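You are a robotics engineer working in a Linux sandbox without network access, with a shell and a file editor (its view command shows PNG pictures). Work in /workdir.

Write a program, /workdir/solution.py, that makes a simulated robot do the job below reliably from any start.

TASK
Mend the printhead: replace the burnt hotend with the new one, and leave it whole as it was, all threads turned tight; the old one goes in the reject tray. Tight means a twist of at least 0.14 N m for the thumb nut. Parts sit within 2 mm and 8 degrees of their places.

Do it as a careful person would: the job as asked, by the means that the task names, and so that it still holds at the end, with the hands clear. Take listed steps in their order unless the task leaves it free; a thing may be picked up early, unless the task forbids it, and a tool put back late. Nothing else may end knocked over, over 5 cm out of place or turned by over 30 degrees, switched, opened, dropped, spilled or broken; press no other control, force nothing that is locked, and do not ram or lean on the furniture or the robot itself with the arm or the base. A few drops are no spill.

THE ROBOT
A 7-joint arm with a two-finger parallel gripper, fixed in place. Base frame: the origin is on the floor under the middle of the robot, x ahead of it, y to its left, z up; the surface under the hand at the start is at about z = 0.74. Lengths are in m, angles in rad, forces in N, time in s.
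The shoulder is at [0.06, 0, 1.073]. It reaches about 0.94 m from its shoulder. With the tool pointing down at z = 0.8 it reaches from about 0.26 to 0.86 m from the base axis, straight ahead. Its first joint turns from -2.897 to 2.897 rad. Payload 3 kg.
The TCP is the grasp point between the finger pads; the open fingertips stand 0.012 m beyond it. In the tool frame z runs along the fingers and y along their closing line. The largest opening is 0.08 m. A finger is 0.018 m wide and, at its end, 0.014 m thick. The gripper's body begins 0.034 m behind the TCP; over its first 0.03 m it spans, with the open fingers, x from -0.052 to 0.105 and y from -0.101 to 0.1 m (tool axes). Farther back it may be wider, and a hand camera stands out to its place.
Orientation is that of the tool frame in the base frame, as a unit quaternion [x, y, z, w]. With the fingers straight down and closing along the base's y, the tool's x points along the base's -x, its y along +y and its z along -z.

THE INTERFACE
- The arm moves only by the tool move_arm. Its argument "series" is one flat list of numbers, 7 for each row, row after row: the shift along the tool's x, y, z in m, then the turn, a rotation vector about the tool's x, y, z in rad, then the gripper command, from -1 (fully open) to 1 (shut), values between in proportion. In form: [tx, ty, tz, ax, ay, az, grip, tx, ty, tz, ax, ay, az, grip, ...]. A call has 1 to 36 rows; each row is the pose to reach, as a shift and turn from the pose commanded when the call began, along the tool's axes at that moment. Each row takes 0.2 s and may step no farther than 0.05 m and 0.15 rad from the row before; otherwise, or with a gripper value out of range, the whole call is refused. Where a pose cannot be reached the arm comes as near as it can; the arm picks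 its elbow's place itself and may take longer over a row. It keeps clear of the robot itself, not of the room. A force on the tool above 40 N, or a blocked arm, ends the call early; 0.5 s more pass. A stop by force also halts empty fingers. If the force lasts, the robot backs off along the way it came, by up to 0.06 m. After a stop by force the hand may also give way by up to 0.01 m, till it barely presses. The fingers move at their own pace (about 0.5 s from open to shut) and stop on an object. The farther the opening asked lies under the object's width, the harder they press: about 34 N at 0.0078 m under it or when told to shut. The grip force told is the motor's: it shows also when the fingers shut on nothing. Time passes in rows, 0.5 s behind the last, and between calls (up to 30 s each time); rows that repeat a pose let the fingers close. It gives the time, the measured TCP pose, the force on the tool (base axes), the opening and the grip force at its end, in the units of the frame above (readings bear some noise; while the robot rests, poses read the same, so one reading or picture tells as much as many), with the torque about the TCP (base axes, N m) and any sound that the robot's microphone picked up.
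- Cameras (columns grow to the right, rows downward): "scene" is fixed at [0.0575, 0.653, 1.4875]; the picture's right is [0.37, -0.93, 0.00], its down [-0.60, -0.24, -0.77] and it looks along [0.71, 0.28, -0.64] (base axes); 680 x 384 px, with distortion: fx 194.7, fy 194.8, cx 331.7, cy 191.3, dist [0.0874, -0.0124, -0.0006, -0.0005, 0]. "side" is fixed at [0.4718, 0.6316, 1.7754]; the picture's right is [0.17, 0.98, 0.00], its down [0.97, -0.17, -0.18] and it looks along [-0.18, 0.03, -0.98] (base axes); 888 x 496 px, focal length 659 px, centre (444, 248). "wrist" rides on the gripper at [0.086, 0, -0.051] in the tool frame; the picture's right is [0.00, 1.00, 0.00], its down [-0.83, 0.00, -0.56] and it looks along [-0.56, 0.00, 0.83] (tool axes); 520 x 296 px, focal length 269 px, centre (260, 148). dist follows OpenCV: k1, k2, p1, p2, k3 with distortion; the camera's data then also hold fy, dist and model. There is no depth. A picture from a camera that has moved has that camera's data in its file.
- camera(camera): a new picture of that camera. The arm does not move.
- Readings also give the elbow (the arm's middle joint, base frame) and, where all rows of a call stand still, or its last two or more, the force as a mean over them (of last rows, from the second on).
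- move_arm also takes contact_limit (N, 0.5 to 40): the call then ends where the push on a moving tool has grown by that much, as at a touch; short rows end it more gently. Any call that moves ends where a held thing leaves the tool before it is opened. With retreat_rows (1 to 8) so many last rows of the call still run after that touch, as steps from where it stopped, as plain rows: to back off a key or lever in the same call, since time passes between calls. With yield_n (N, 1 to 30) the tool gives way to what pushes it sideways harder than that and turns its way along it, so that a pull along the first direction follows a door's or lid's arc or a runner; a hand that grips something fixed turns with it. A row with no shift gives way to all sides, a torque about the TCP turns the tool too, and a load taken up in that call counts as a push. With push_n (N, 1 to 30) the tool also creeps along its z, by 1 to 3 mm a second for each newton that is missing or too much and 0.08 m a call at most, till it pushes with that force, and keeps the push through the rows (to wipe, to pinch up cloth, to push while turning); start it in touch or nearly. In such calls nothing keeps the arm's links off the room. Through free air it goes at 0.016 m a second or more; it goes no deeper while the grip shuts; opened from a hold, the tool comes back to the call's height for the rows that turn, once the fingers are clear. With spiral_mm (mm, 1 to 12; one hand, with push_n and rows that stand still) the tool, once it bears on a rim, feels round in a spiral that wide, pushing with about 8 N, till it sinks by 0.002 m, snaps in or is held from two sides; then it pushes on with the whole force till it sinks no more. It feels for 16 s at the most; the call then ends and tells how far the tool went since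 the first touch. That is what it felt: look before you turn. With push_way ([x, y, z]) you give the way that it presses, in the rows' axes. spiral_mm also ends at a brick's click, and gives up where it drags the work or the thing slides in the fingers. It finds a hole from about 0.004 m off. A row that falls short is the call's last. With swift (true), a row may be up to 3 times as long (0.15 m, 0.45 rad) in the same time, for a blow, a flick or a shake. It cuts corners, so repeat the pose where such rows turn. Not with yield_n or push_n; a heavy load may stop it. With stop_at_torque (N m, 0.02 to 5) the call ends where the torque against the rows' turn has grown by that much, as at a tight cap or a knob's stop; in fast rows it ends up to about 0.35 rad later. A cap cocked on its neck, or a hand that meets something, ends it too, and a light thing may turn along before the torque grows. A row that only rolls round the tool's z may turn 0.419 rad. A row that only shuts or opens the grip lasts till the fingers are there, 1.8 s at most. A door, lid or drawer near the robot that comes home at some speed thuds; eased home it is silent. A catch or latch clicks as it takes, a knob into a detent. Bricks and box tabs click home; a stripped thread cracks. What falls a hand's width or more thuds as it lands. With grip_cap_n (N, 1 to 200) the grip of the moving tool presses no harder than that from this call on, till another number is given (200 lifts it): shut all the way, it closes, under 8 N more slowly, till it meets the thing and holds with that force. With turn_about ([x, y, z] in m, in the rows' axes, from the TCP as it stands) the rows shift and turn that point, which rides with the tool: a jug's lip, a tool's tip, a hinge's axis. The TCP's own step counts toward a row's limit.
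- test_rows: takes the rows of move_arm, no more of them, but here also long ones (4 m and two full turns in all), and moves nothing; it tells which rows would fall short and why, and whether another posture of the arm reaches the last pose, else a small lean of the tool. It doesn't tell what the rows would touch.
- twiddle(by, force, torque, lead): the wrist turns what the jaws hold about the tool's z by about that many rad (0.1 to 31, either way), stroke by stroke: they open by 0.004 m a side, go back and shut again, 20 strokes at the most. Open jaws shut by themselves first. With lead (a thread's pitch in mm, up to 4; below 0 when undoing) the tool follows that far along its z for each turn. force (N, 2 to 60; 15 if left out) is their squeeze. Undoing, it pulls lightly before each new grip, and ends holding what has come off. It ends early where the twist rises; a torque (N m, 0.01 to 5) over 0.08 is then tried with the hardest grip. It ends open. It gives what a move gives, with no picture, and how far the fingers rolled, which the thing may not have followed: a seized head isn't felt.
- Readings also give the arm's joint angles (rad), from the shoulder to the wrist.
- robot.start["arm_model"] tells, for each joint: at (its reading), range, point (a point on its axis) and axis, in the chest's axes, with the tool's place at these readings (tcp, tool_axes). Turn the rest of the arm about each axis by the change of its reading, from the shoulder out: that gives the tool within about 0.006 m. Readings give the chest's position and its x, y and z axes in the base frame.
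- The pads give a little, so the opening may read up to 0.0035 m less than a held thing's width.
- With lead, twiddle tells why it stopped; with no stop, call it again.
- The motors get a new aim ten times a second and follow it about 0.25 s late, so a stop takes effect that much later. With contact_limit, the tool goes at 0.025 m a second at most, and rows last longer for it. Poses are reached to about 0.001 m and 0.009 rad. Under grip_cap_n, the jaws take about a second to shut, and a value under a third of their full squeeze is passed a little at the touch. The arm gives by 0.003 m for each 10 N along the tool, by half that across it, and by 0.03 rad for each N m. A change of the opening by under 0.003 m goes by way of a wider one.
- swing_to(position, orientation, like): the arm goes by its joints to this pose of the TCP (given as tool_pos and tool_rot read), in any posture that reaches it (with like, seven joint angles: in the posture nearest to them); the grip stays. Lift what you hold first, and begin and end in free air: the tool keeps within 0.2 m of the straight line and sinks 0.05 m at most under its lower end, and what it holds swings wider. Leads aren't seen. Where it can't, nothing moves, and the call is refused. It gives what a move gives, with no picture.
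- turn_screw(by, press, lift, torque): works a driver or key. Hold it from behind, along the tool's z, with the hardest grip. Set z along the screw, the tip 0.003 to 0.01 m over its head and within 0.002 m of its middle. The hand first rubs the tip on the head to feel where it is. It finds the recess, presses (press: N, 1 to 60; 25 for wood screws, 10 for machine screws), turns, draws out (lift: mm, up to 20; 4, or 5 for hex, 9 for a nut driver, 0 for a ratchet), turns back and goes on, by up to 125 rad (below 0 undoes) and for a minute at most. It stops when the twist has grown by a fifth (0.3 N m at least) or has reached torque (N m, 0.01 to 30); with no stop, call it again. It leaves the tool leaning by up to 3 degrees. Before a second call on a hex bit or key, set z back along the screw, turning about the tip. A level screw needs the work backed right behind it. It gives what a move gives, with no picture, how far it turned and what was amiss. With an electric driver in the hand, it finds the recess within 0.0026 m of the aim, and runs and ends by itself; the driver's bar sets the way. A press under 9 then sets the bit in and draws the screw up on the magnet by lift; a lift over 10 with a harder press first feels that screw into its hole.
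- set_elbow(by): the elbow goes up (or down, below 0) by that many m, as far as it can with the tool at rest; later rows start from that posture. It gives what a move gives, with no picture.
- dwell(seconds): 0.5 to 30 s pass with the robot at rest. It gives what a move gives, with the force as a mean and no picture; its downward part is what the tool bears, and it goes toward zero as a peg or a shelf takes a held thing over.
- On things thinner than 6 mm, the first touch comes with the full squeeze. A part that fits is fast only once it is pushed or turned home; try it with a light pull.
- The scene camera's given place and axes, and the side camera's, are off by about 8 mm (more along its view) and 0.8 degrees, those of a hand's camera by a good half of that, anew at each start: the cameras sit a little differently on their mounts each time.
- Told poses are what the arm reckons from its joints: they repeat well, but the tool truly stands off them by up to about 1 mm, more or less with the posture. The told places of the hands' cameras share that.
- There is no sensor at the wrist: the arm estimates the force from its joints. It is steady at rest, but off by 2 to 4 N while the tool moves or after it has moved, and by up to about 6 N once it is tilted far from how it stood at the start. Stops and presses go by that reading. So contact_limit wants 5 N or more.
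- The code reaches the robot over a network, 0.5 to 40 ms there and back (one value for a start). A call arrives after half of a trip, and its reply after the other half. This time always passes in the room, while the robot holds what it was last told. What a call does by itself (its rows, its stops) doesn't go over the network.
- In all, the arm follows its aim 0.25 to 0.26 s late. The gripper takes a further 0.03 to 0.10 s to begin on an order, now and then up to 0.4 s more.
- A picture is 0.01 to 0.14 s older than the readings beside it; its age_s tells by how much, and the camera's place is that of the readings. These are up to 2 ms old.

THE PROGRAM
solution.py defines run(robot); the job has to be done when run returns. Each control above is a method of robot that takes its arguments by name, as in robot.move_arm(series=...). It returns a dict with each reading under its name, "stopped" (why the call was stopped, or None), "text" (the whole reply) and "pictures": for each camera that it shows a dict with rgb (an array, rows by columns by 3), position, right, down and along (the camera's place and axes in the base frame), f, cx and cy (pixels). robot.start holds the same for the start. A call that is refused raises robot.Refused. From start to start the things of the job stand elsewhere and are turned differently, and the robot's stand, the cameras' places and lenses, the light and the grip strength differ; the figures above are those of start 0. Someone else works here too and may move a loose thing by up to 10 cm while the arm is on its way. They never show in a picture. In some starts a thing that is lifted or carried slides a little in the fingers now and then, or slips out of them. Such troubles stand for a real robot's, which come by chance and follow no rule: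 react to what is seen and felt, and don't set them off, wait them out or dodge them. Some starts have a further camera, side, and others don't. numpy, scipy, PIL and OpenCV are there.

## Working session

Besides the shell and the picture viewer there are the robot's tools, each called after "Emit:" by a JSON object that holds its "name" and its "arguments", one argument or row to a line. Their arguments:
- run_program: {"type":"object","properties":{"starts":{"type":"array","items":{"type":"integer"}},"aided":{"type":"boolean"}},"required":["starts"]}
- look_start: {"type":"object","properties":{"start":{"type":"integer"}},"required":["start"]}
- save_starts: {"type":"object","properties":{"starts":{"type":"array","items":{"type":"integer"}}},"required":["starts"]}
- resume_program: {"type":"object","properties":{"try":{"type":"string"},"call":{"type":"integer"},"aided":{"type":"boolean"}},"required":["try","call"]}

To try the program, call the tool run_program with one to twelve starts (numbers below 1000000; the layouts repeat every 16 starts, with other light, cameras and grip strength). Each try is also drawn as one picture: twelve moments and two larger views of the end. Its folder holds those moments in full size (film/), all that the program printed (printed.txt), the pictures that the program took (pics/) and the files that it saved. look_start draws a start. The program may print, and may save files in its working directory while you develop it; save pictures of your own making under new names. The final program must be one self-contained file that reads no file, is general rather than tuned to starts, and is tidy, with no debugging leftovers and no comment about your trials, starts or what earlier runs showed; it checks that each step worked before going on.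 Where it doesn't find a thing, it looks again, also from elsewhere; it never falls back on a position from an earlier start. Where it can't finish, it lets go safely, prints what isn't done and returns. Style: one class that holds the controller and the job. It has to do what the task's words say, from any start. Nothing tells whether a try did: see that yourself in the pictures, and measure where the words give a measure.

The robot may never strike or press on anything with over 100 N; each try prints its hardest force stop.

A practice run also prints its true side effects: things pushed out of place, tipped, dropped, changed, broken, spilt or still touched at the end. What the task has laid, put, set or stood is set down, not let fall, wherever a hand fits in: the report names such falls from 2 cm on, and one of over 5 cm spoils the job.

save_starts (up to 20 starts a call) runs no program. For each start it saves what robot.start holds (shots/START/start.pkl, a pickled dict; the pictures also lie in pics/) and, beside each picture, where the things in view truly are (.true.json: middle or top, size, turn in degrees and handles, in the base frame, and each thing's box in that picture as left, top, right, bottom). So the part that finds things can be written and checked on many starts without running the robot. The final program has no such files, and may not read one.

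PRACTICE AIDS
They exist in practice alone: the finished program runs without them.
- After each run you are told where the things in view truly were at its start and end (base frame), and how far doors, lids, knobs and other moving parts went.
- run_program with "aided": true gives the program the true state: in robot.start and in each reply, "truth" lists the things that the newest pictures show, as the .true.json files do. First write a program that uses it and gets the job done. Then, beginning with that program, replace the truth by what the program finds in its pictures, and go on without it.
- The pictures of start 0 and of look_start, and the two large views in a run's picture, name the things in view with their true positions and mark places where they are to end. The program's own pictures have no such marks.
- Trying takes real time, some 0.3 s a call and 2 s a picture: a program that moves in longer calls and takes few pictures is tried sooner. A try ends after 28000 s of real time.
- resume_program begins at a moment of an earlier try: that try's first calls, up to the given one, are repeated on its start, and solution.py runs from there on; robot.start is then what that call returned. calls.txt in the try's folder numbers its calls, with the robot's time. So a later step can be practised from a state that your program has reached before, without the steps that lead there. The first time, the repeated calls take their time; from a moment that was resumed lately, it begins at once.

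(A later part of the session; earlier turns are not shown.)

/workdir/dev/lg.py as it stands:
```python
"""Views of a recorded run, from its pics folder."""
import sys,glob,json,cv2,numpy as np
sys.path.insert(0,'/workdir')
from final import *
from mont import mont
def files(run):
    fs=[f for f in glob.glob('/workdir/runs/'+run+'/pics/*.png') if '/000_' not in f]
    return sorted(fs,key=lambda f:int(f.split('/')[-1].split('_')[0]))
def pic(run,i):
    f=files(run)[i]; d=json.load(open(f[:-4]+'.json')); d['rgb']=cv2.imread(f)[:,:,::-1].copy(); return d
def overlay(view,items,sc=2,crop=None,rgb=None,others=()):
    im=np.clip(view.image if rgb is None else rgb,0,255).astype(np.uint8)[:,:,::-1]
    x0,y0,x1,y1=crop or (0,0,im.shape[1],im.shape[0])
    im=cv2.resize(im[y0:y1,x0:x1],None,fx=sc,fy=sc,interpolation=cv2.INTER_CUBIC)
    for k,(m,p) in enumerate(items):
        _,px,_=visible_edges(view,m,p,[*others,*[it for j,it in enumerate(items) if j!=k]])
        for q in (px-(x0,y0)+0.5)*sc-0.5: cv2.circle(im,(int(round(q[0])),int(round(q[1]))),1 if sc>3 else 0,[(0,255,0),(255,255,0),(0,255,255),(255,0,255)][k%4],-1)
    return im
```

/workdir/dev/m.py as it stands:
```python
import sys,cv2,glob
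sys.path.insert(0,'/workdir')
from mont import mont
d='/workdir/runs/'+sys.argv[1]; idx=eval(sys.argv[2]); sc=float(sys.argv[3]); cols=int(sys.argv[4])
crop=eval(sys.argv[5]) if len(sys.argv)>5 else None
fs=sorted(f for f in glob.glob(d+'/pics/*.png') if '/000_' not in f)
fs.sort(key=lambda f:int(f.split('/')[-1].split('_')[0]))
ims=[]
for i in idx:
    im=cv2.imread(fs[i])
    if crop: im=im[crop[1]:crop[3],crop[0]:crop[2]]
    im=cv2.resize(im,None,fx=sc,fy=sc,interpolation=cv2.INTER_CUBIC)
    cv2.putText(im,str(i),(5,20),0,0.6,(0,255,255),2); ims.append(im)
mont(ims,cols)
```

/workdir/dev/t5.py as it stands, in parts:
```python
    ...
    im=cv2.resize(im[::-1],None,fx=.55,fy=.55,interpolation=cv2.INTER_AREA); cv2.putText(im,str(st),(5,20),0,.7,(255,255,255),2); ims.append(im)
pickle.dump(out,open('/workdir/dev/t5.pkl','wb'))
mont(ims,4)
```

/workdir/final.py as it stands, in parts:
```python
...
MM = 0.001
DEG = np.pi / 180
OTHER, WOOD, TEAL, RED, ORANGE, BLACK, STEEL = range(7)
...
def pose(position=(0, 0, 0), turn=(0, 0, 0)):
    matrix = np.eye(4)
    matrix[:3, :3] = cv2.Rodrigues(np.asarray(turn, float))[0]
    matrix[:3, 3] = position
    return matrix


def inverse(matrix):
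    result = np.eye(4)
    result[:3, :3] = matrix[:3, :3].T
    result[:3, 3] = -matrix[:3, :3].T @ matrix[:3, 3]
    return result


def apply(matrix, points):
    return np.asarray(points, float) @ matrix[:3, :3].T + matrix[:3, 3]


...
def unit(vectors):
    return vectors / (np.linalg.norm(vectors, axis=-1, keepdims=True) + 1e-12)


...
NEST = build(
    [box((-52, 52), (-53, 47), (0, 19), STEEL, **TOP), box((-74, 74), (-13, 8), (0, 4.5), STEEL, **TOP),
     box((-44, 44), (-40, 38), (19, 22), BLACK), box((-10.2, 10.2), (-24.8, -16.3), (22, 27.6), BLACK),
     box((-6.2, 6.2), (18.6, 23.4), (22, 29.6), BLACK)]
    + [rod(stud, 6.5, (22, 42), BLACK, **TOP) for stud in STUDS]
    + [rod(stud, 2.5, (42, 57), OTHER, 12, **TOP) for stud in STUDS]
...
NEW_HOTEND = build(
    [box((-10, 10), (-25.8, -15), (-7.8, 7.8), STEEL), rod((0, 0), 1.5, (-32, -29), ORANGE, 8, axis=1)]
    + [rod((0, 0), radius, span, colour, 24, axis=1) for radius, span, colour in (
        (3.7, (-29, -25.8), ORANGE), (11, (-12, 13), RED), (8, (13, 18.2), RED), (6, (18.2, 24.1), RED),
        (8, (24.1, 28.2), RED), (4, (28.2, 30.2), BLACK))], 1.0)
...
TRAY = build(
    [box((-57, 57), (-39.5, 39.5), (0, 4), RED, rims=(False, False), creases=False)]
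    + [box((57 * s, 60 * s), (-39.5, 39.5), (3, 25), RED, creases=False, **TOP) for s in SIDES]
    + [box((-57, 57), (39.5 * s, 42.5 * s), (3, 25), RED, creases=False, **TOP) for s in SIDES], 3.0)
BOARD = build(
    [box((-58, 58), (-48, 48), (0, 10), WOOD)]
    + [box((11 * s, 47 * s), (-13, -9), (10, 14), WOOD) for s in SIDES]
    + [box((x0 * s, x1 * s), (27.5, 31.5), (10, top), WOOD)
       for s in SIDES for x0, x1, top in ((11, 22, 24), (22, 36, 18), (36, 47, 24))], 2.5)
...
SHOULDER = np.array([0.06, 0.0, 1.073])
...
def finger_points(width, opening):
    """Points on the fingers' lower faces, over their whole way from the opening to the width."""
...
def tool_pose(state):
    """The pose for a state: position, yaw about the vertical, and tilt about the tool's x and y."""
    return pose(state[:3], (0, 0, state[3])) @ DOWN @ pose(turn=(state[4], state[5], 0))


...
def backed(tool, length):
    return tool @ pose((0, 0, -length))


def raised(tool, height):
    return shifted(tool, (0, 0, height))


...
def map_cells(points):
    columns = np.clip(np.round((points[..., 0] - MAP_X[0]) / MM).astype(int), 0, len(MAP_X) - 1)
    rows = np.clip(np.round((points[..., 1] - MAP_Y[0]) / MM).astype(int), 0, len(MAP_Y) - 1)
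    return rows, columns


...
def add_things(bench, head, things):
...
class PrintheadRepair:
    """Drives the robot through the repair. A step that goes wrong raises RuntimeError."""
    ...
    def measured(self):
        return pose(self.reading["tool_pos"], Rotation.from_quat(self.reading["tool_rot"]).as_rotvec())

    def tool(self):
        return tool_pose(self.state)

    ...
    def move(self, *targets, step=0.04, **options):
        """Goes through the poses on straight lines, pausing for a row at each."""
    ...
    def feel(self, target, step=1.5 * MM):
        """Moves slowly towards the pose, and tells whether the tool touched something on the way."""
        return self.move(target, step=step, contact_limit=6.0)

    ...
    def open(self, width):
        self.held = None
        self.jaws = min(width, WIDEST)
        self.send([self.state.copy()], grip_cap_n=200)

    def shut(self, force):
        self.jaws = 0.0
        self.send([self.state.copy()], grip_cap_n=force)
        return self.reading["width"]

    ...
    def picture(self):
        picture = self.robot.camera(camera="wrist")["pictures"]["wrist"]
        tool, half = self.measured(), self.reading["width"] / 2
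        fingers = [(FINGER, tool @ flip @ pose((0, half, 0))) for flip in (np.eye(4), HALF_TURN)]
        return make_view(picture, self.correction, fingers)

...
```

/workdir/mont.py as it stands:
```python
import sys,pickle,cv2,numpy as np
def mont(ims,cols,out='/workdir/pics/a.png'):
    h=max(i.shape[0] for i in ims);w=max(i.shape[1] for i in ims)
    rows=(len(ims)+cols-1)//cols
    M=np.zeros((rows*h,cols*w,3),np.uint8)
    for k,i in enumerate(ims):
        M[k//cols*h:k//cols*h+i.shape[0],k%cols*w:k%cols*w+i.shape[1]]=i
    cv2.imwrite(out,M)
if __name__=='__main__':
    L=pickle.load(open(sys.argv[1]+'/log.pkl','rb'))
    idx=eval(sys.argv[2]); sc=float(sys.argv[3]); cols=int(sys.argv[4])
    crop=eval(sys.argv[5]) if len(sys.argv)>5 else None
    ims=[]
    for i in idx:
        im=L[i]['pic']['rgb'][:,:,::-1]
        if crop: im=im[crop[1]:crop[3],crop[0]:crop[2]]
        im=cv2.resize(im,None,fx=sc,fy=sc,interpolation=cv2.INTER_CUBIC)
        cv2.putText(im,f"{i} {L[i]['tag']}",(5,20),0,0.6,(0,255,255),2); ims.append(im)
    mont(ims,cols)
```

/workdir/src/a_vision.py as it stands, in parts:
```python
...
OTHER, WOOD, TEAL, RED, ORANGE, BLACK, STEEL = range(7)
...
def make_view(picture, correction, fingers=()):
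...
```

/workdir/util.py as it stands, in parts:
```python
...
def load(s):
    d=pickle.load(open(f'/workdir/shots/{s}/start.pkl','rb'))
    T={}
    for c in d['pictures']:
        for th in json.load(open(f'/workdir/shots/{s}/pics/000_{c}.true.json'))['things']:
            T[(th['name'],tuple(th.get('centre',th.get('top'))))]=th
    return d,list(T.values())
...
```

View /workdir/pics/a.png

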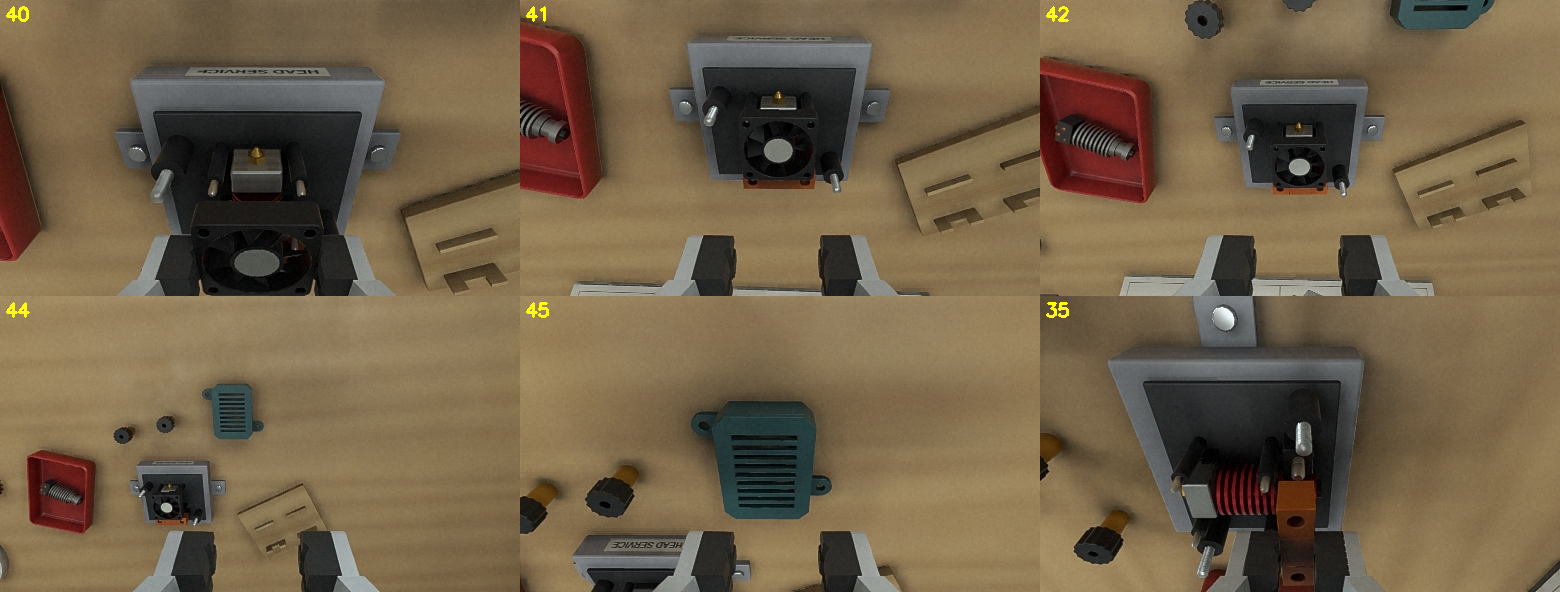

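```bash
cd /workdir; cat > dev/x1.py <<'E'

def run(robot):
    J=PrintheadRepair(robot); J.jaws=0.0
    def snap(tag):
        v=J.picture(); m=(v.labels==ORANGE); ys,xs=np.nonzero(m)
        print(tag,'w',J.reading['width'],'orange',len(xs),xs.mean().round(1) if len(xs) else None,ys.mean().round(1) if len(xs) else None,J.reading['contact_force'])
    snap('before')
    J.open(0.0228); print(J.reading['text'][:60]); snap('opened')
    J.move(backed(J.tool(),0.025),step=0.008); snap('backed')
    J.move(backed(J.tool(),0.03),step=0.008); snap('backed more')
E
cat final.py dev/x1.py > solution.py; sed -n 312,322p runs/014_start9/calls.txt
```

```text
312 496.2 s move_arm
313 498.1 s move_arm
314 500.0 s move_arm
315 501.9 s move_arm
316 504.2 s move_arm
317 505.1 s move_arm
318 506.0 s move_arm
319 507.5 s move_arm
320 508.4 s move_arm
321 509.3 s move_arm
322 510.2 s move_arm
```

Emit:
{"name": "resume_program", "arguments": {
  "try": "014_start9",
  "call": 317
}}

```text
start 9: the program ran to its end; ended at 509 s after 7 calls; force stops 0; side effects: head clamp is still touched; picture: runs/015_start9/film.png
truly, at the start (base frame, m): new hotend middle [0.347, 0.53, 0.751], turned -3.0 degrees; hotend clamp middle [0.42, 0.646, 0.783], turned -45.0 degrees; cooling fan middle [0.4, 0.626, 0.792], turned -45.0 degrees; slatted cowl middle [0.405, 0.631, 0.791], turned -45.0 degrees; thumb nut middle [0.397, 0.672, 0.8], turned -45.0 degrees; thumb nut middle [0.414, 0.59, 0.8], turned -45.0 degrees; head tray top [0.549, 0.551, 0.744], turned -75.0 degrees; reject tray middle [0.549, 0.551, 0.752], turned -75.0 degrees; planet gear middle [0.605, 0.414, 0.747], turned -11.0 degrees; planet gear middle [0.668, 0.371, 0.747], turned -28.0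 degrees
truly, at the end (base frame, m): new hotend middle [0.404, 0.631, 0.776], turned -45.0 degrees; hotend clamp middle [0.422, 0.65, 0.841], turned -45.0 degrees; cooling fan middle [0.419, 0.455, 0.745], turned -45.0 degrees; slatted cowl middle [0.218, 0.549, 0.749], turned -45.0 degrees; thumb nut middle [0.442, 0.519, 0.754], turned -155.0 degrees; thumb nut middle [0.292, 0.604, 0.754], turned -179.0 degrees; burnt hotend middle [0.549, 0.552, 0.755], turned -45.0 degrees; head tray top [0.549, 0.551, 0.744], turned -75.0 degrees; reject tray middle [0.549, 0.551, 0.752], turned -75.0 degrees; hotend rest middle [0.279, 0.746, 0.752], turned -45.0 degrees; printhead leaflet middle [0.61, 0.892, 0.873], turned -35.0 degrees; planet gear middle [0.605, 0.414, 0.747], turned -11.0 degrees; planet gear middle [0.668, 0.371, 0.747], turned -28.0 degrees; ring gear middle [0.76, 0.456, 0.747], turned -45.0 degrees
before w 0.0113 orange 2966 286.6 218.4 [0.3, -0.5, 2.5]
time: 506.1
tool_pos: [0.417, 0.6435, 0.7987]
tool_rot: [0.9
opened w 0.0216 orange 3552 266.1 222.6 [-6.2, -8.6, 2.5]
backed w 0.0233 orange 3474 252.5 220.2 [-0.3, -0.5, -1.0]
backed more w 0.0233 orange 3260 244.7 217.8 [0.0, -1.7, -0.7]
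```

```bash
cd /workdir; ls runs/015_start9/pics | tail; python3 dev/m.py 015_start9 "[-4,-3,-2,-1]" 2.2 4 "(170,116,350,296)"
```

```text
361_wrist.json
361_wrist.png
363_wrist.json
363_wrist.png
365_wrist.json
365_wrist.png
367_wrist.json
367_wrist.png
```

View /workdir/pics/a.png

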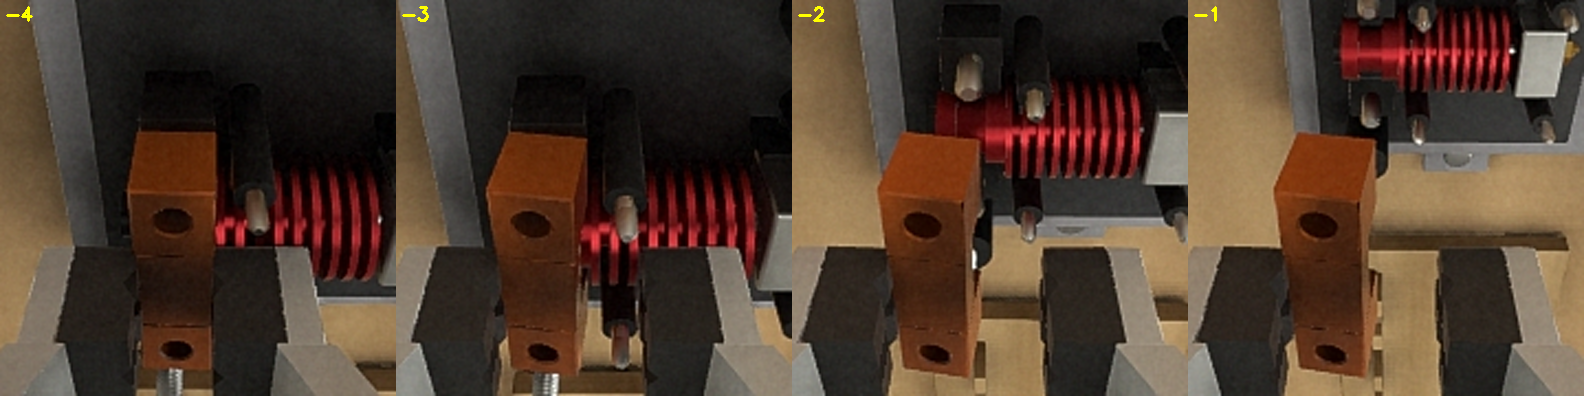

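```bash
cd /workdir; tail -1 runs/014_start9/trace.txt; cat > dev/x2.py <<'E'

def run(robot):
    J=PrintheadRepair(robot); J.jaws=0.0228
    top=J.tool(); base=backed(top,-0.0255)
    def orange():
        v=J.picture(); m=(v.labels==ORANGE); m[:, :200]=0; m[:,320:]=0; ys,xs=np.nonzero(m)
        return len(xs),xs.mean().round(1),ys.mean().round(1)
    print('ref',orange())
    # fingertip shape first, on bare bench
    spot=top[:3,3]+top[:3,:3]@np.array([0.0,0.045,0]); yaw=J.state[3]
    J.move(raised(top,0.05))
    for w,rx,ry in ((0.02,0,0),(0.02,0,15),(0.02,0,30),(0.02,0,44),(0.02,0,-12),(0.02,8,0),(0.02,14,0),(0.02,0,0)):
        J.jaws=w
        T=tool_pose([spot[0],spot[1],0.739,yaw+np.pi/2,rx*DEG,ry*DEG])
        J.move(raised(T,0.06),raised(T,0.024)); t=J.feel(raised(T,0.005)); M=J.measured()
        model=apply(M,finger_points(J.reading['width'],J.reading['width']))[:,2].min()
        print('touch',rx,ry,t,'tcp z',M[2,3].round(4),'model lowest',model.round(4),'w',J.reading['width'],J.reading['contact_force'])
        J.move(raised(T,0.06))
    J.jaws=0.0228; J.move(raised(top,0.05),top)
    for d in [2.5,-2.5,2,-2,3,-3,2.5,-2.5,1.5,-1.5,2.5,-2.5,1,-1,.5,-.5,0,0,.25,-.25,0,0,.75,-.75,0,0]:
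        T=base@pose((d*MM,0,0))
        J.move(backed(T,0.005),step=0.008); J.move(T,step=0.002); w=J.shut(18)
        e=apply(inverse(base),J.measured()[:3,3])*1000
        J.open(0.0228); J.move(top,step=0.008); o=orange(); print(d,e.round(2),w,o)
        if o[0]>2400: print('stuck'); break
E
cat final.py dev/x2.py > solution.py
```

```text
end time 527.6 head [0.40489774 0.63142828 0.7391    ] corr [3.1 4.4 3.4]
```

Emit:
{"name": "resume_program", "arguments": {
  "try": "014_start9",
  "call": 224
}}

```text
start 9: the program ran to its end; ended at 417 s after 33 calls; force stops 0; side effects: none; picture: runs/016_start9/film.png
truly, at the start (base frame, m): new hotend middle [0.347, 0.53, 0.751], turned -3.0 degrees; hotend clamp middle [0.42, 0.646, 0.783], turned -45.0 degrees; cooling fan middle [0.4, 0.626, 0.792], turned -45.0 degrees; slatted cowl middle [0.405, 0.631, 0.791], turned -45.0 degrees; thumb nut middle [0.397, 0.672, 0.8], turned -45.0 degrees; thumb nut middle [0.414, 0.59, 0.8], turned -45.0 degrees; head tray top [0.549, 0.551, 0.744], turned -75.0 degrees; reject tray middle [0.549, 0.551, 0.752], turned -75.0 degrees; planet gear middle [0.605, 0.414, 0.747], turned -11.0 degrees; planet gear middle [0.668, 0.371, 0.747], turned -28.0 degrees
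truly, at the end (base frame, m): new hotend middle [0.347, 0.53, 0.751], turned -3.0 degrees; hotend clamp middle [0.228, 0.645, 0.746], turned -45.0 degrees; cooling fan middle [0.419, 0.455, 0.745], turned -45.0 degrees; slatted cowl middle [0.218, 0.55, 0.749], turned -44.0 degrees; thumb nut middle [0.442, 0.519, 0.754], turned -155.0 degrees; thumb nut middle [0.292, 0.604, 0.754], turned -179.0 degrees; burnt hotend middle [0.405, 0.631, 0.776], turned -45.0 degrees; head tray top [0.549, 0.551, 0.744], turned -75.0 degrees; hotend rest middle [0.279, 0.746, 0.752], turned -45.0 degrees; reject tray middle [0.549, 0.551, 0.752], turned -75.0 degrees; planet gear middle [0.605, 0.414, 0.747], turned -11.0 degrees; printhead leaflet middle [0.61, 0.892, 0.873], turned -35.0 degrees
ref (2605, np.float64(250.4), np.float64(178.9))
touch 0 0 True tcp z 0.7558 model lowest 0.743 w 0.0197 [-1.1, -0.3, 2.2]
touch 0 15 True tcp z 0.7574 model lowest 0.7427 w 0.0197 [0.3, -0.9, 0.6]
touch 0 30 True tcp z 0.7585 model lowest 0.7429 w 0.0194 [-0.8, -0.9, 0.3]
touch 0 44 True tcp z 0.7557 model lowest 0.7402 w 0.0197 [1.0, 0.1, -0.4]
touch 0 -12 True tcp z 0.7559 model lowest 0.7415 w 0.0197 [-0.9, -1.0, 1.6]
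touch 8 0 True tcp z 0.7588 model lowest 0.7431 w 0.0194 [-0.8, -0.9, 1.9]
touch 14 0 True tcp z 0.7612 model lowest 0.7433 w 0.0194 [-0.8, -0.6, 1.3]
touch 0 0 True tcp z 0.7559 model lowest 0.7431 w 0.0194 [0.7, -0.4, 1.5]
2.5 [2.45 0.21 0.29] 0.0115 (2593, np.float64(251.2), np.float64(180.7))
stuck
```

```bash
cd /workdir; python3 - <<'E'
import cv2,glob
from mont import mont
fs=sorted(glob.glob('runs/016_start9/film/*.png')); print(fs)
ims=[cv2.imread(f) for f in fs[-2:]]
ps=sorted(glob.glob('runs/016_start9/pics/*.png'))[-2:]
mont([cv2.resize(i,(780,440)) for i in ims+[cv2.imread(p) for p in ps]],2)
E
```

```text
['runs/016_start9/film/00_0s.png', 'runs/016_start9/film/01_31s.png', 'runs/016_start9/film/02_60s.png', 'runs/016_start9/film/03_84s.png', 'runs/016_start9/film/04_107s.png', 'runs/016_start9/film/05_128s.png', 'runs/016_start9/film/06_162s.png', 'runs/016_start9/film/07_193s.png', 'runs/016_start9/film/08_240s.png', 'runs/016_start9/film/09_297s.png', 'runs/016_start9/film/10_351s.png', 'runs/016_start9/film/11_417s.png']
```

View /workdir/pics/a.png

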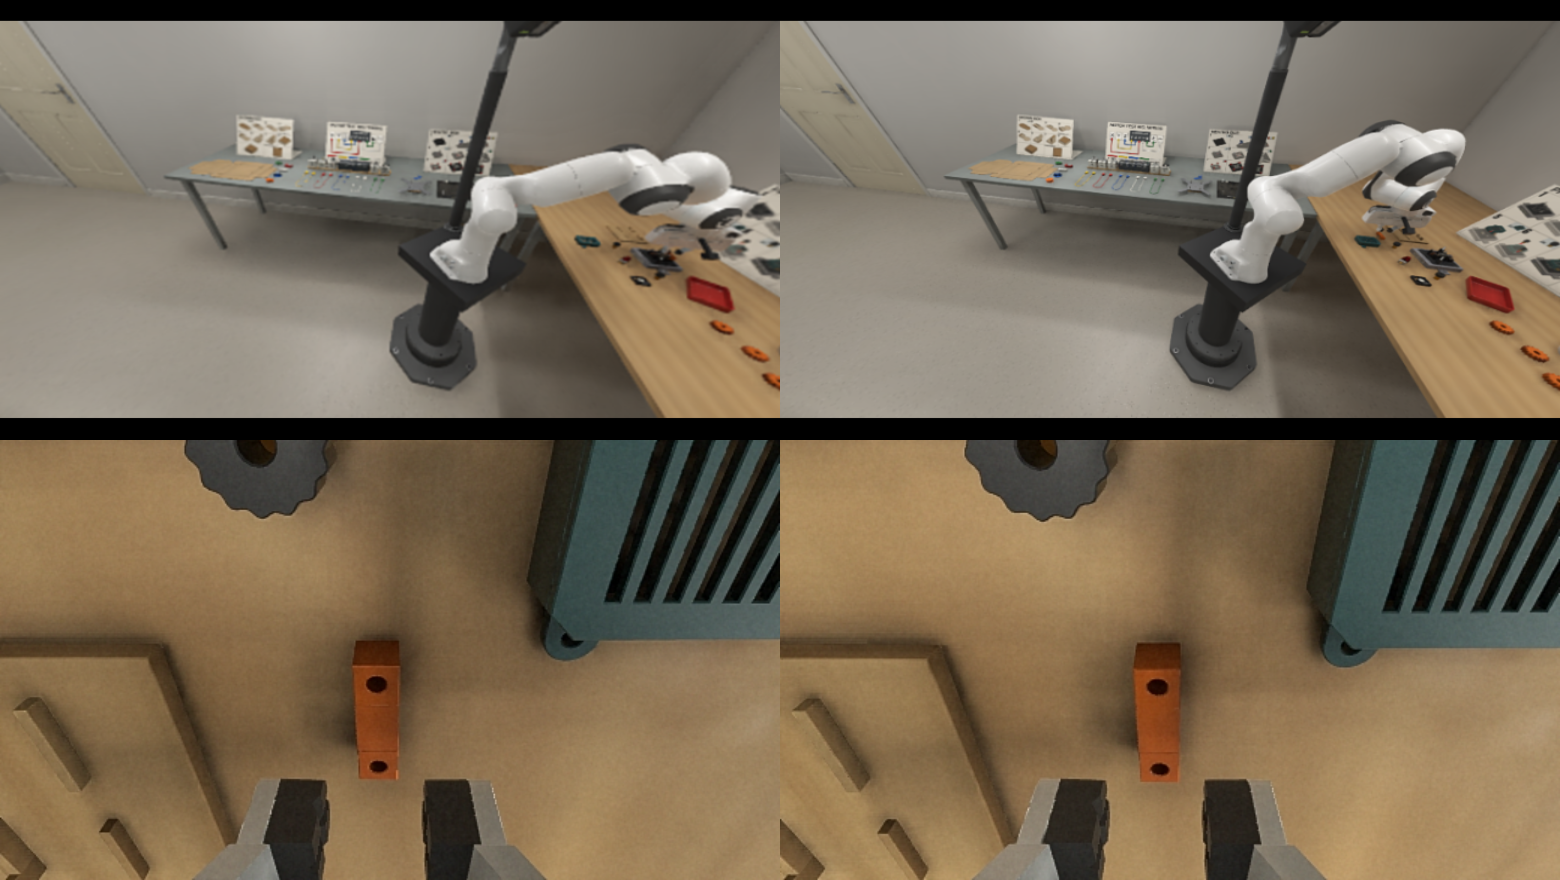

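```bash
cd /workdir; sed -i 's/np.array(\[0.0,0.045,0\])/np.array([-0.08,0.0,0])/; s/o\[0\]>2400/o[0]>3300/' dev/x2.py; sed -i 's/(0.02,0,44),/(0.02,0,38),(0.02,0,44),(0.02,0,50),/' dev/x2.py; cat final.py dev/x2.py > solution.py
```

```text
(no output)
```

Emit:
{"name": "resume_program", "arguments": {
  "try": "014_start9",
  "call": 224
}}

```text
start 9: the program ran to its end; ended at 595 s after 189 calls; force stops 0; side effects: none; picture: runs/017_start9/film.png
truly, at the start (base frame, m): new hotend middle [0.347, 0.53, 0.751], turned -3.0 degrees; hotend clamp middle [0.42, 0.646, 0.783], turned -45.0 degrees; cooling fan middle [0.4, 0.626, 0.792], turned -45.0 degrees; slatted cowl middle [0.405, 0.631, 0.791], turned -45.0 degrees; thumb nut middle [0.397, 0.672, 0.8], turned -45.0 degrees; thumb nut middle [0.414, 0.59, 0.8], turned -45.0 degrees; head tray top [0.549, 0.551, 0.744], turned -75.0 degrees; reject tray middle [0.549, 0.551, 0.752], turned -75.0 degrees; planet gear middle [0.605, 0.414, 0.747], turned -11.0 degrees; planet gear middle [0.668, 0.371, 0.747], turned -28.0 degrees
truly, at the end (base frame, m): new hotend middle [0.347, 0.53, 0.751], turned -3.0 degrees; hotend clamp middle [0.225, 0.641, 0.746], turned -45.0 degrees; cooling fan middle [0.419, 0.455, 0.745], turned -45.0 degrees; slatted cowl middle [0.218, 0.549, 0.749], turned -45.0 degrees; thumb nut middle [0.442, 0.519, 0.754], turned -155.0 degrees; thumb nut middle [0.292, 0.604, 0.754], turned -179.0 degrees; burnt hotend middle [0.405, 0.631, 0.776], turned -45.0 degrees; head tray top [0.549, 0.551, 0.744], turned -75.0 degrees; hotend rest middle [0.279, 0.746, 0.752], turned -45.0 degrees; reject tray middle [0.549, 0.551, 0.752], turned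 -75.0 degrees; planet gear middle [0.605, 0.414, 0.747], turned -11.0 degrees; printhead leaflet middle [0.61, 0.892, 0.873], turned -35.0 degrees
-0.1, -0.3]
touch 0 38 True tcp z 0.7548 model lowest 0.7392 w 0.0194 [-0.5, -0.9, 1.4]
touch 0 44 True tcp z 0.7545 model lowest 0.739 w 0.0194 [-0.4, 0.0, -0.7]
touch 0 50 True tcp z 0.7543 model lowest 0.7391 w 0.0194 [0.0, -0.5, 0.1]
touch 0 -12 True tcp z 0.7532 model lowest 0.7389 w 0.0194 [0.8, -0.7, 1.8]
touch 8 0 True tcp z 0.7549 model lowest 0.7392 w 0.0194 [0.4, -1.2, 1.7]
touch 14 0 True tcp z 0.7573 model lowest 0.7394 w 0.0194 [-0.1, -1.3, 2.2]
touch 0 0 True tcp z 0.7518 model lowest 0.739 w 0.0194 [0.0, -1.6, 2.2]
2.5 [ 2.8  -0.28 -0.41] 0.0115 (2611, np.float64(251.9), np.float64(178.4))
-2.5 [-2.65  0.09 -0.49] 0.0115 (2601, np.float64(251.6), np.float64(178.8))
2 [ 2.09 -0.28 -0.31] 0.0115 (2572, np.float64(251.1), np.float64(179.7))
-2 [-1.65 -0.06  0.01] 0.0115 (2587, np.float64(251.2), np.float64(179.7))
3 [ 3.22 -0.28 -0.21] 0.0115 (2597, np.float64(250.4), np.float64(179.4))
-3 [-3.35  0.23 -0.38] 0.0115 (2599, np.float64(251.7), np.float64(179.1))
2.5 [ 3.01 -0.21 -0.11] 0.0115 (2593, np.float64(250.6), np.float64(179.9))
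-2.5 [-2.43 -0.13 -0.29] 0.0115 (2577, np.float64(251.9), np.float64(179.0))
1.5 [ 1.39 -0.28  0.19] 0.0115 (2600, np.float64(250.7), np.float64(179.2))
-1.5 [-1.73 -0.27 -0.09] 0.0115 (2596, np.float64(251.6), np.float64(178.3))
2.5 [ 2.59  0.21 -0.51] 0.0115 (2561, np.float64(251.7), np.float64(179.4))
-2.5 [-2.79 -0.2   0.21] 0.0115 (2601, np.float64(250.1), np.float64(179.0))
1 [1.03 0.08 0.3 ] 0.0115 (2570, np.float64(251.5), np.float64(178.9))
-1 [-1.02 -0.27 -0.4 ] 0.0115 (2611, np.float64(251.5), np.float64(179.2))
0.5 [ 0.68 -0.14 -0.2 ] 0.0115 (2562, np.float64(251.1), np.float64(179.4))
-0.5 [-0.74  0.15 -0.5 ] 0.0115 (2608, np.float64(252.7), np.float64(179.2))
0 [-0.17 -0.13  0.1 ] 0.0115 (2544, np.float64(251.7), np.float64(179.3))
0 [-0.03  0.01 -0.3 ] 0.0115 (2562, np.float64(251.8), np.float64(179.3))
0.25 [ 0.61  0.08 -0.1 ] 0.0118 (2602, np.float64(250.6), np.float64(180.0))
-0.25 [-0.31  0.01  0.  ] 0.0115 (2605, np.float64(252.0), np.float64(178.7))
0 [ 0.04 -0.06 -0.4 ] 0.0115 (2628, np.float64(250.5), np.float64(177.7))
0 [-0.1  -0.06 -0.3 ] 0.0115 (2630, np.float64(251.3), np.float64(177.5))
0.75 [ 1.17 -0.35 -0.2 ] 0.0115 (2600, np.float64(249.3), np.float64(180.1))
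-0.75 [-0.88 -0.27 -0.3 ] 0.0115 (2595, np.float64(250.9), np.float64(180.1))
0 [ 0.25 -0.28 -0.3 ] 0.0115 (2355, np.float64(266.2), np.float64(212.1))
0 [-0.17 -0.13 -0.3 ] 0.0113 (2492, np.float64(265.0), np.float64(178.5))
```

```bash
cd /workdir; cat dev/t5.py; python3 - <<'E'
import pickle,numpy as np,cv2
from final import *
from mont import mont
D=pickle.load(open('dev/t5.pkl','rb')); print(D.keys())
ims=[]
for s in (2,4,5,8,11,0):
    head,bench,hot,tray,board=D[s]
    th=[(NEST,head),(NEW_HOTEND,hot),(TRAY,tray)]+([(BOARD,board)] if board is not None else [])
    g=add_things(bench,head,th); im=cv2.applyColorMap(np.clip(np.sqrt(g.exact/0.08)*255,0,255).astype(np.uint8),cv2.COLORMAP_JET)
    L=inverse(head)@hot; r,c=map_cells(L[:3,3]); sh=apply(inverse(head),SHOULDER); d=unit((sh-L[:3,3])[:2])
    cv2.arrowedLine(im,(int(c),int(r)),(int(c+d[0]*70),int(r+d[1]*70)),(255,255,255),1)
    im=cv2.resize(im[r-120:r+120,c-120:c+120][::-1],None,fx=2,fy=2,interpolation=cv2.INTER_NEAREST)
    cv2.putText(im,str(s),(5,20),0,0.7,(255,255,255),2); ims.append(im)
    print(s,(L[:3,3]*1000).round(1),Rotation.from_matrix(L[:3,:3]).as_euler('ZXY',degrees=True).round(1),'dist',np.linalg.norm((hot[:3,3]-SHOULDER)[:2]).round(3),'head',np.linalg.norm((head[:3,3]-SHOULDER)[:2]).round(3))
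mont(ims,3)
E
```

```text
import sys,pickle,time; sys.path[:0]=['/workdir']
from solution import *
import solution as S
from mont import mont
def logs(s): return pickle.load(open(f'/workdir/runs/013_start{s}/log.pkl','rb'))
class Fake(PrintheadRepair):
    def __init__(s,L):
        s.L=L; r=Record(start=L[0]['read']); super().__init__(r); s.q=[]
    def view(s,e):
        s.reading=e['read']; s.robot.camera=lambda camera: dict(pictures=dict(wrist=e['pic'])); return s.picture()
    def tagged(s,t): return [e for e in s.L if e['tag']==t]
    def find_head(s):
        v=s.view(s.tagged('map')[0]); whole=Record(model=s.assembly(),colour=TEAL)
        merit,placed=recognise(v,whole,rests_of(whole.model,[np.eye(4)],[BENCH],36))
        placed,_=best_fit(v,whole.model,[placed,placed@HALF_TURN@pose((0,1.5*MM,0))],(5,5,5,.1,.1,4),play=3)
        s.place_head(pose((*placed[:2,3],BENCH),(0,0,heading(placed)))); s.merit=merit
        m=s.tagged('map')+s.tagged('first')*3; s.q=m[:4]+s.tagged('cal')[-4:]+((s.tagged('hot') if len(s.tagged('hot'))>1 else s.tagged('first')+[m[0],m[2]])*19)
        return v
    def look(s,*a,**k):
        e=s.q.pop(0); return s.view(e)
    def touch_head(s): pass
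ims=[]; out={}
for st in map(int,sys.argv[1:]):
    L=logs(st); j=Fake(L); S._job[0]=j; t0=time.time()
    try: j.survey()
    except RuntimeError as e: print(st,'FAIL',e); continue
    t=[t for t in L[-2]['truth'] if t['name']=='new hotend'][0]
    print(st,'merit %.2f'%j.merit,S._f(j.new.placed),'err',(1000*(apply(j.new.placed,j.new.model.middle)-t['centre'])).round(1),'tilt',t['tilt'],round(time.time()-t0,1),j.tray.placed is not None,j.board.placed is not None)
    for p in j.parts[:-1]: p.seated=False; p.placed=None
    out[st]=(j.head,j.bench,j.new.placed,j.tray.placed,j.board.placed)
    t0=time.time()
    try:
        g=j.plan_grasp(j.new); print('    ',S._f(g),'in',S._f(j.head@inverse(j.new.placed)@g.tool),round(time.time()-t0,1))
        j.grasp=g; j.held=j.new; T=j.plan_placing(j.new,j.free_spots(j.new)); print('    ',S._f(T),S._f(T@g.in_hand),round(time.time()-t0,1)); j.held=None
    except RuntimeError as e: print('    ',e); g=None
    H=j.ground().exact; im=cv2.applyColorMap((np.sqrt(np.clip(H/0.15,0,1))*255).astype(np.uint8),cv2.COLORMAP_JET)
    if g:
        r,c=map_cells(apply(inverse(j.head)@g.tool,np.r_[HAND[:300],finger_points(g.width,opening_for(g.width))])); im[r,c]=255
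    im=cv2.resize(im[::-1],None,fx=.55,fy=.55,interpolation=cv2.INTER_AREA); cv2.putText(im,str(st),(5,20),0,.7,(255,255,255),2); ims.append(im)
pickle.dump(out,open('/workdir/dev/t5.pkl','wb'))
mont(ims,4)
dict_keys([0, 2, 3, 4, 5, 6, 8, 10, 11, 12, 13, 15])
2 [-116.1   74.5   10.1] [55.8  0.2 -9.8] dist 0.859 head 0.756
4 [-68.2 -36.1  12.3] [-9.4  8.4  0.1] dist 0.754 head 0.767
5 [-169.4   91.5   10.9] [-59.5   1.4   2.5] dist 0.878 head 0.74
8 [ 40.8 100.4  10.1] [132.9   1.1   1.8] dist 0.7 head 0.61
11 [-100.   -41.7   11.5] [-96.9  -2.9  56.4] dist 0.738 head 0.735
0 [-153.5  -50.8   11. ] [105.3   0.7  23.3] dist 0.732 head 0.72
```

View /workdir/pics/a.png

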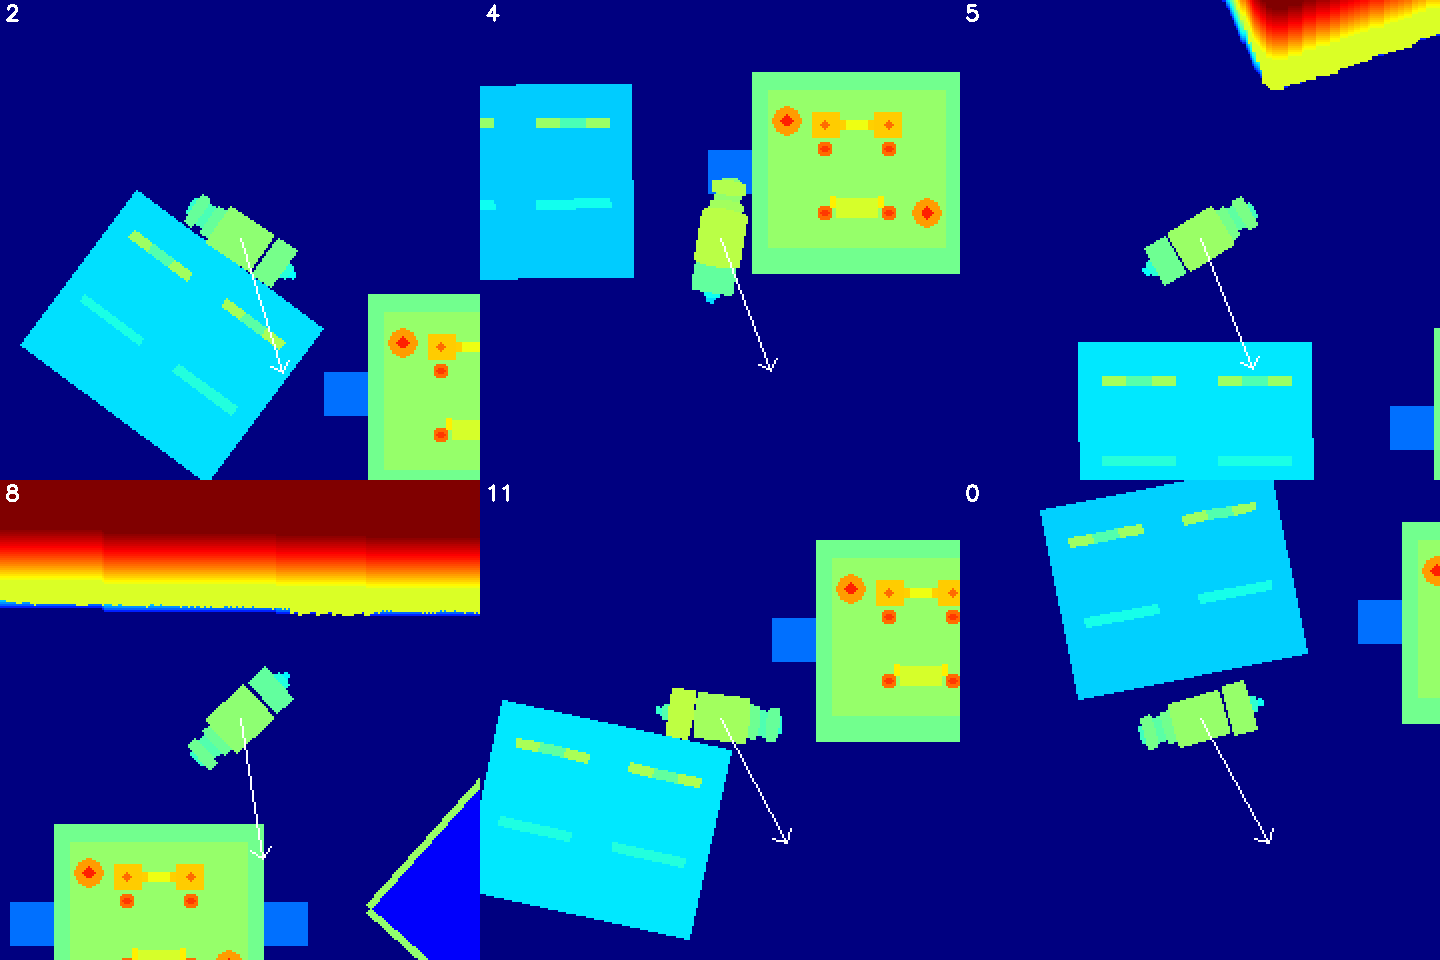

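```bash
cd /workdir; python3 - <<'E'
import pickle
L=pickle.load(open('runs/013_start4/log.pkl','rb'))
for t in L[-2]['truth'][:4]: print(t)
E
cut -c1-200 runs/014_start13/trace.txt | awk '/locate\(new hotend\) call 350/{f=1} f' | grep "measure() =\|plan_grasp\|plan_placing\|inspect\|shut\|! \|True err" | head -60 | cut -c1-150 | sed 's/^ *//' | awk 'NR<=14 || /measure|plan_grasp|! /'
```

```text
{'name': 'new hotend', 'centre': [0.366, 0.689, 0.752], 'size': [0.022, 0.062, 0.022], 'yaw': -55.0, 'tilt': 8, 'foot_top_z': [0.737, 0.768]}
{'name': 'cooling fan', 'centre': [0.436, 0.662, 0.792], 'size': [0.04, 0.04, 0.01], 'yaw': -45.0, 'tilt': 0, 'foot_top_z': [0.787, 0.797]}
{'name': 'slatted cowl', 'centre': [0.441, 0.667, 0.791], 'size': [0.085, 0.074, 0.019], 'yaw': -45.0, 'tilt': 0, 'foot_top_z': [0.782, 0.801]}
{'name': 'thumb nut', 'centre': [0.432, 0.708, 0.8], 'size': [0.022, 0.022, 0.029], 'yaw': -45.0, 'tilt': 0, 'foot_top_z': [0.786, 0.815]}
measure() = pose([-45.7, -161.2, 11.0] zxy [60.6, 0.9, -88.3])
plan_grasp(new hotend) = G(tool([-48.0, -167.0, 17.2] yaw -119.4 lean 45.0) w62.2 c4.96 False)
shut(25) = 0.0618
inspect(new hotend) = . in_hand [-0.2, -0.65, 8.34] [-0.0, -39.6, -179.8] pic 51
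plan_placing(new hotend, [120]) = tool([-62.5, -176.7, 18.8] yaw 30.0 lean 20.0)
inspect(new hotend) = . in_hand [1.36, -0.47, 7.98] [-0.0, -39.2, -179.7] pic 52
feel(tool([-62.5, -176.7, 15.0] yaw 30.0 lean 20.0)) = True err [-0.12, 0.6, 4.95] 0.33 F [-2.0, 0.0, 1.3]
measure() = pose([-66.3, -179.5, 10.5] zxy [-151.5, 3.5, -78.4])
plan_grasp(new hotend) = G(tool([-65.4, -178.0, 19.0] yaw -151.5 lean 10.0) w62.2 c4.50 False)
shut(25) = 0.0618
inspect(new hotend) = . in_hand [-0.53, 0.84, 8.57] [-0.0, -67.9, 0.1] pic 57
plan_placing(new hotend, [120]) = tool([-47.8, -165.0, 17.5] yaw -120.0 lean 45.0)
inspect(new hotend) = . in_hand [-1.47, 1.01, 8.45] [-0.8, -66.8, 1.0] pic 58
feel(tool([-47.8, -165.0, 14.0] yaw -120.0 lean 45.0)) = True err [0.76, 0.79, 3.21] 0.39 F [-2.4, 0.3, 0.6]
measure() = pose([-47.4, -164.7, 11.3] zxy [-119.6, 1.0, 99.0])
plan_grasp(new hotend) = G(tool([-47.5, -163.0, 19.9] yaw -119.6 lean 10.0) w62.2 c4.77 False)
! fetch: the new hotend does not come to lie upright
! fit: the new hotend does not come to lie upright
measure() = tool([-48.5, -167.5, 11.7] yaw -119.5 lean 19.4)
plan_grasp(new hotend) = G(tool([-67.2, -156.9, 20.2] yaw 150.6 lean 0.0) w20.0 c0.47 False)
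measure() = pose([-63.9, -173.4, 11.2] zxy [0.8, 0.5, 59.6])
plan_grasp(new hotend) = G(tool([-62.4, -174.3, 19.8] yaw -179.2 lean 10.0) w62.2 c2.53 False)
measure() = pose([-46.6, -161.2, 11.3] zxy [60.7, 0.7, -89.0])
plan_grasp(new hotend) = G(tool([-48.8, -167.0, 17.4] yaw -119.3 lean 45.0) w62.2 c5.04 False)
measure() = pose([-66.3, -180.0, 10.8] zxy [-151.0, 2.9, -84.4])
plan_grasp(new hotend) = G(tool([-65.4, -178.4, 19.4] yaw -151.0 lean 10.0) w62.2 c5.13 False)
measure() = pose([-47.0, -164.9, 11.7] zxy [-120.7, 0.6, 98.6])
plan_grasp(new hotend) = G(tool([-47.0, -163.1, 20.2] yaw -120.7 lean 10.0) w62.2 c4.82 False)
! fetch: the new hotend does not come to lie upright
! fit: the new hotend does not come to lie upright
```

```bash
cd /workdir; tail -1 runs/014_start13/trace.txt; cat > dev/t6.py <<'E'
import sys; sys.path[:0]=['/workdir','/workdir/dev']
from lg import *
ims=[]
for i in (42,43,48,49,54,55):
    p=pic('014_start13',i); v=make_view(p,np.eye(4))
    m=v.labels==RED; m[:60]=0; m[236:]=0; m[:,:170]=0; m[:,350:]=0; ys,xs=np.nonzero(m); x,y=int(xs.mean()),int(ys.mean())
    ims.append(overlay(v,[],3.2,(x-80,y-75,x+80,y+75),p['rgb']))
mont(ims,3)
E
python3 dev/t6.py
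```

```text
end time 1231.2 head [0.44019269 0.52496864 0.7392    ] corr [ 4.   1.9 -4.1]
```

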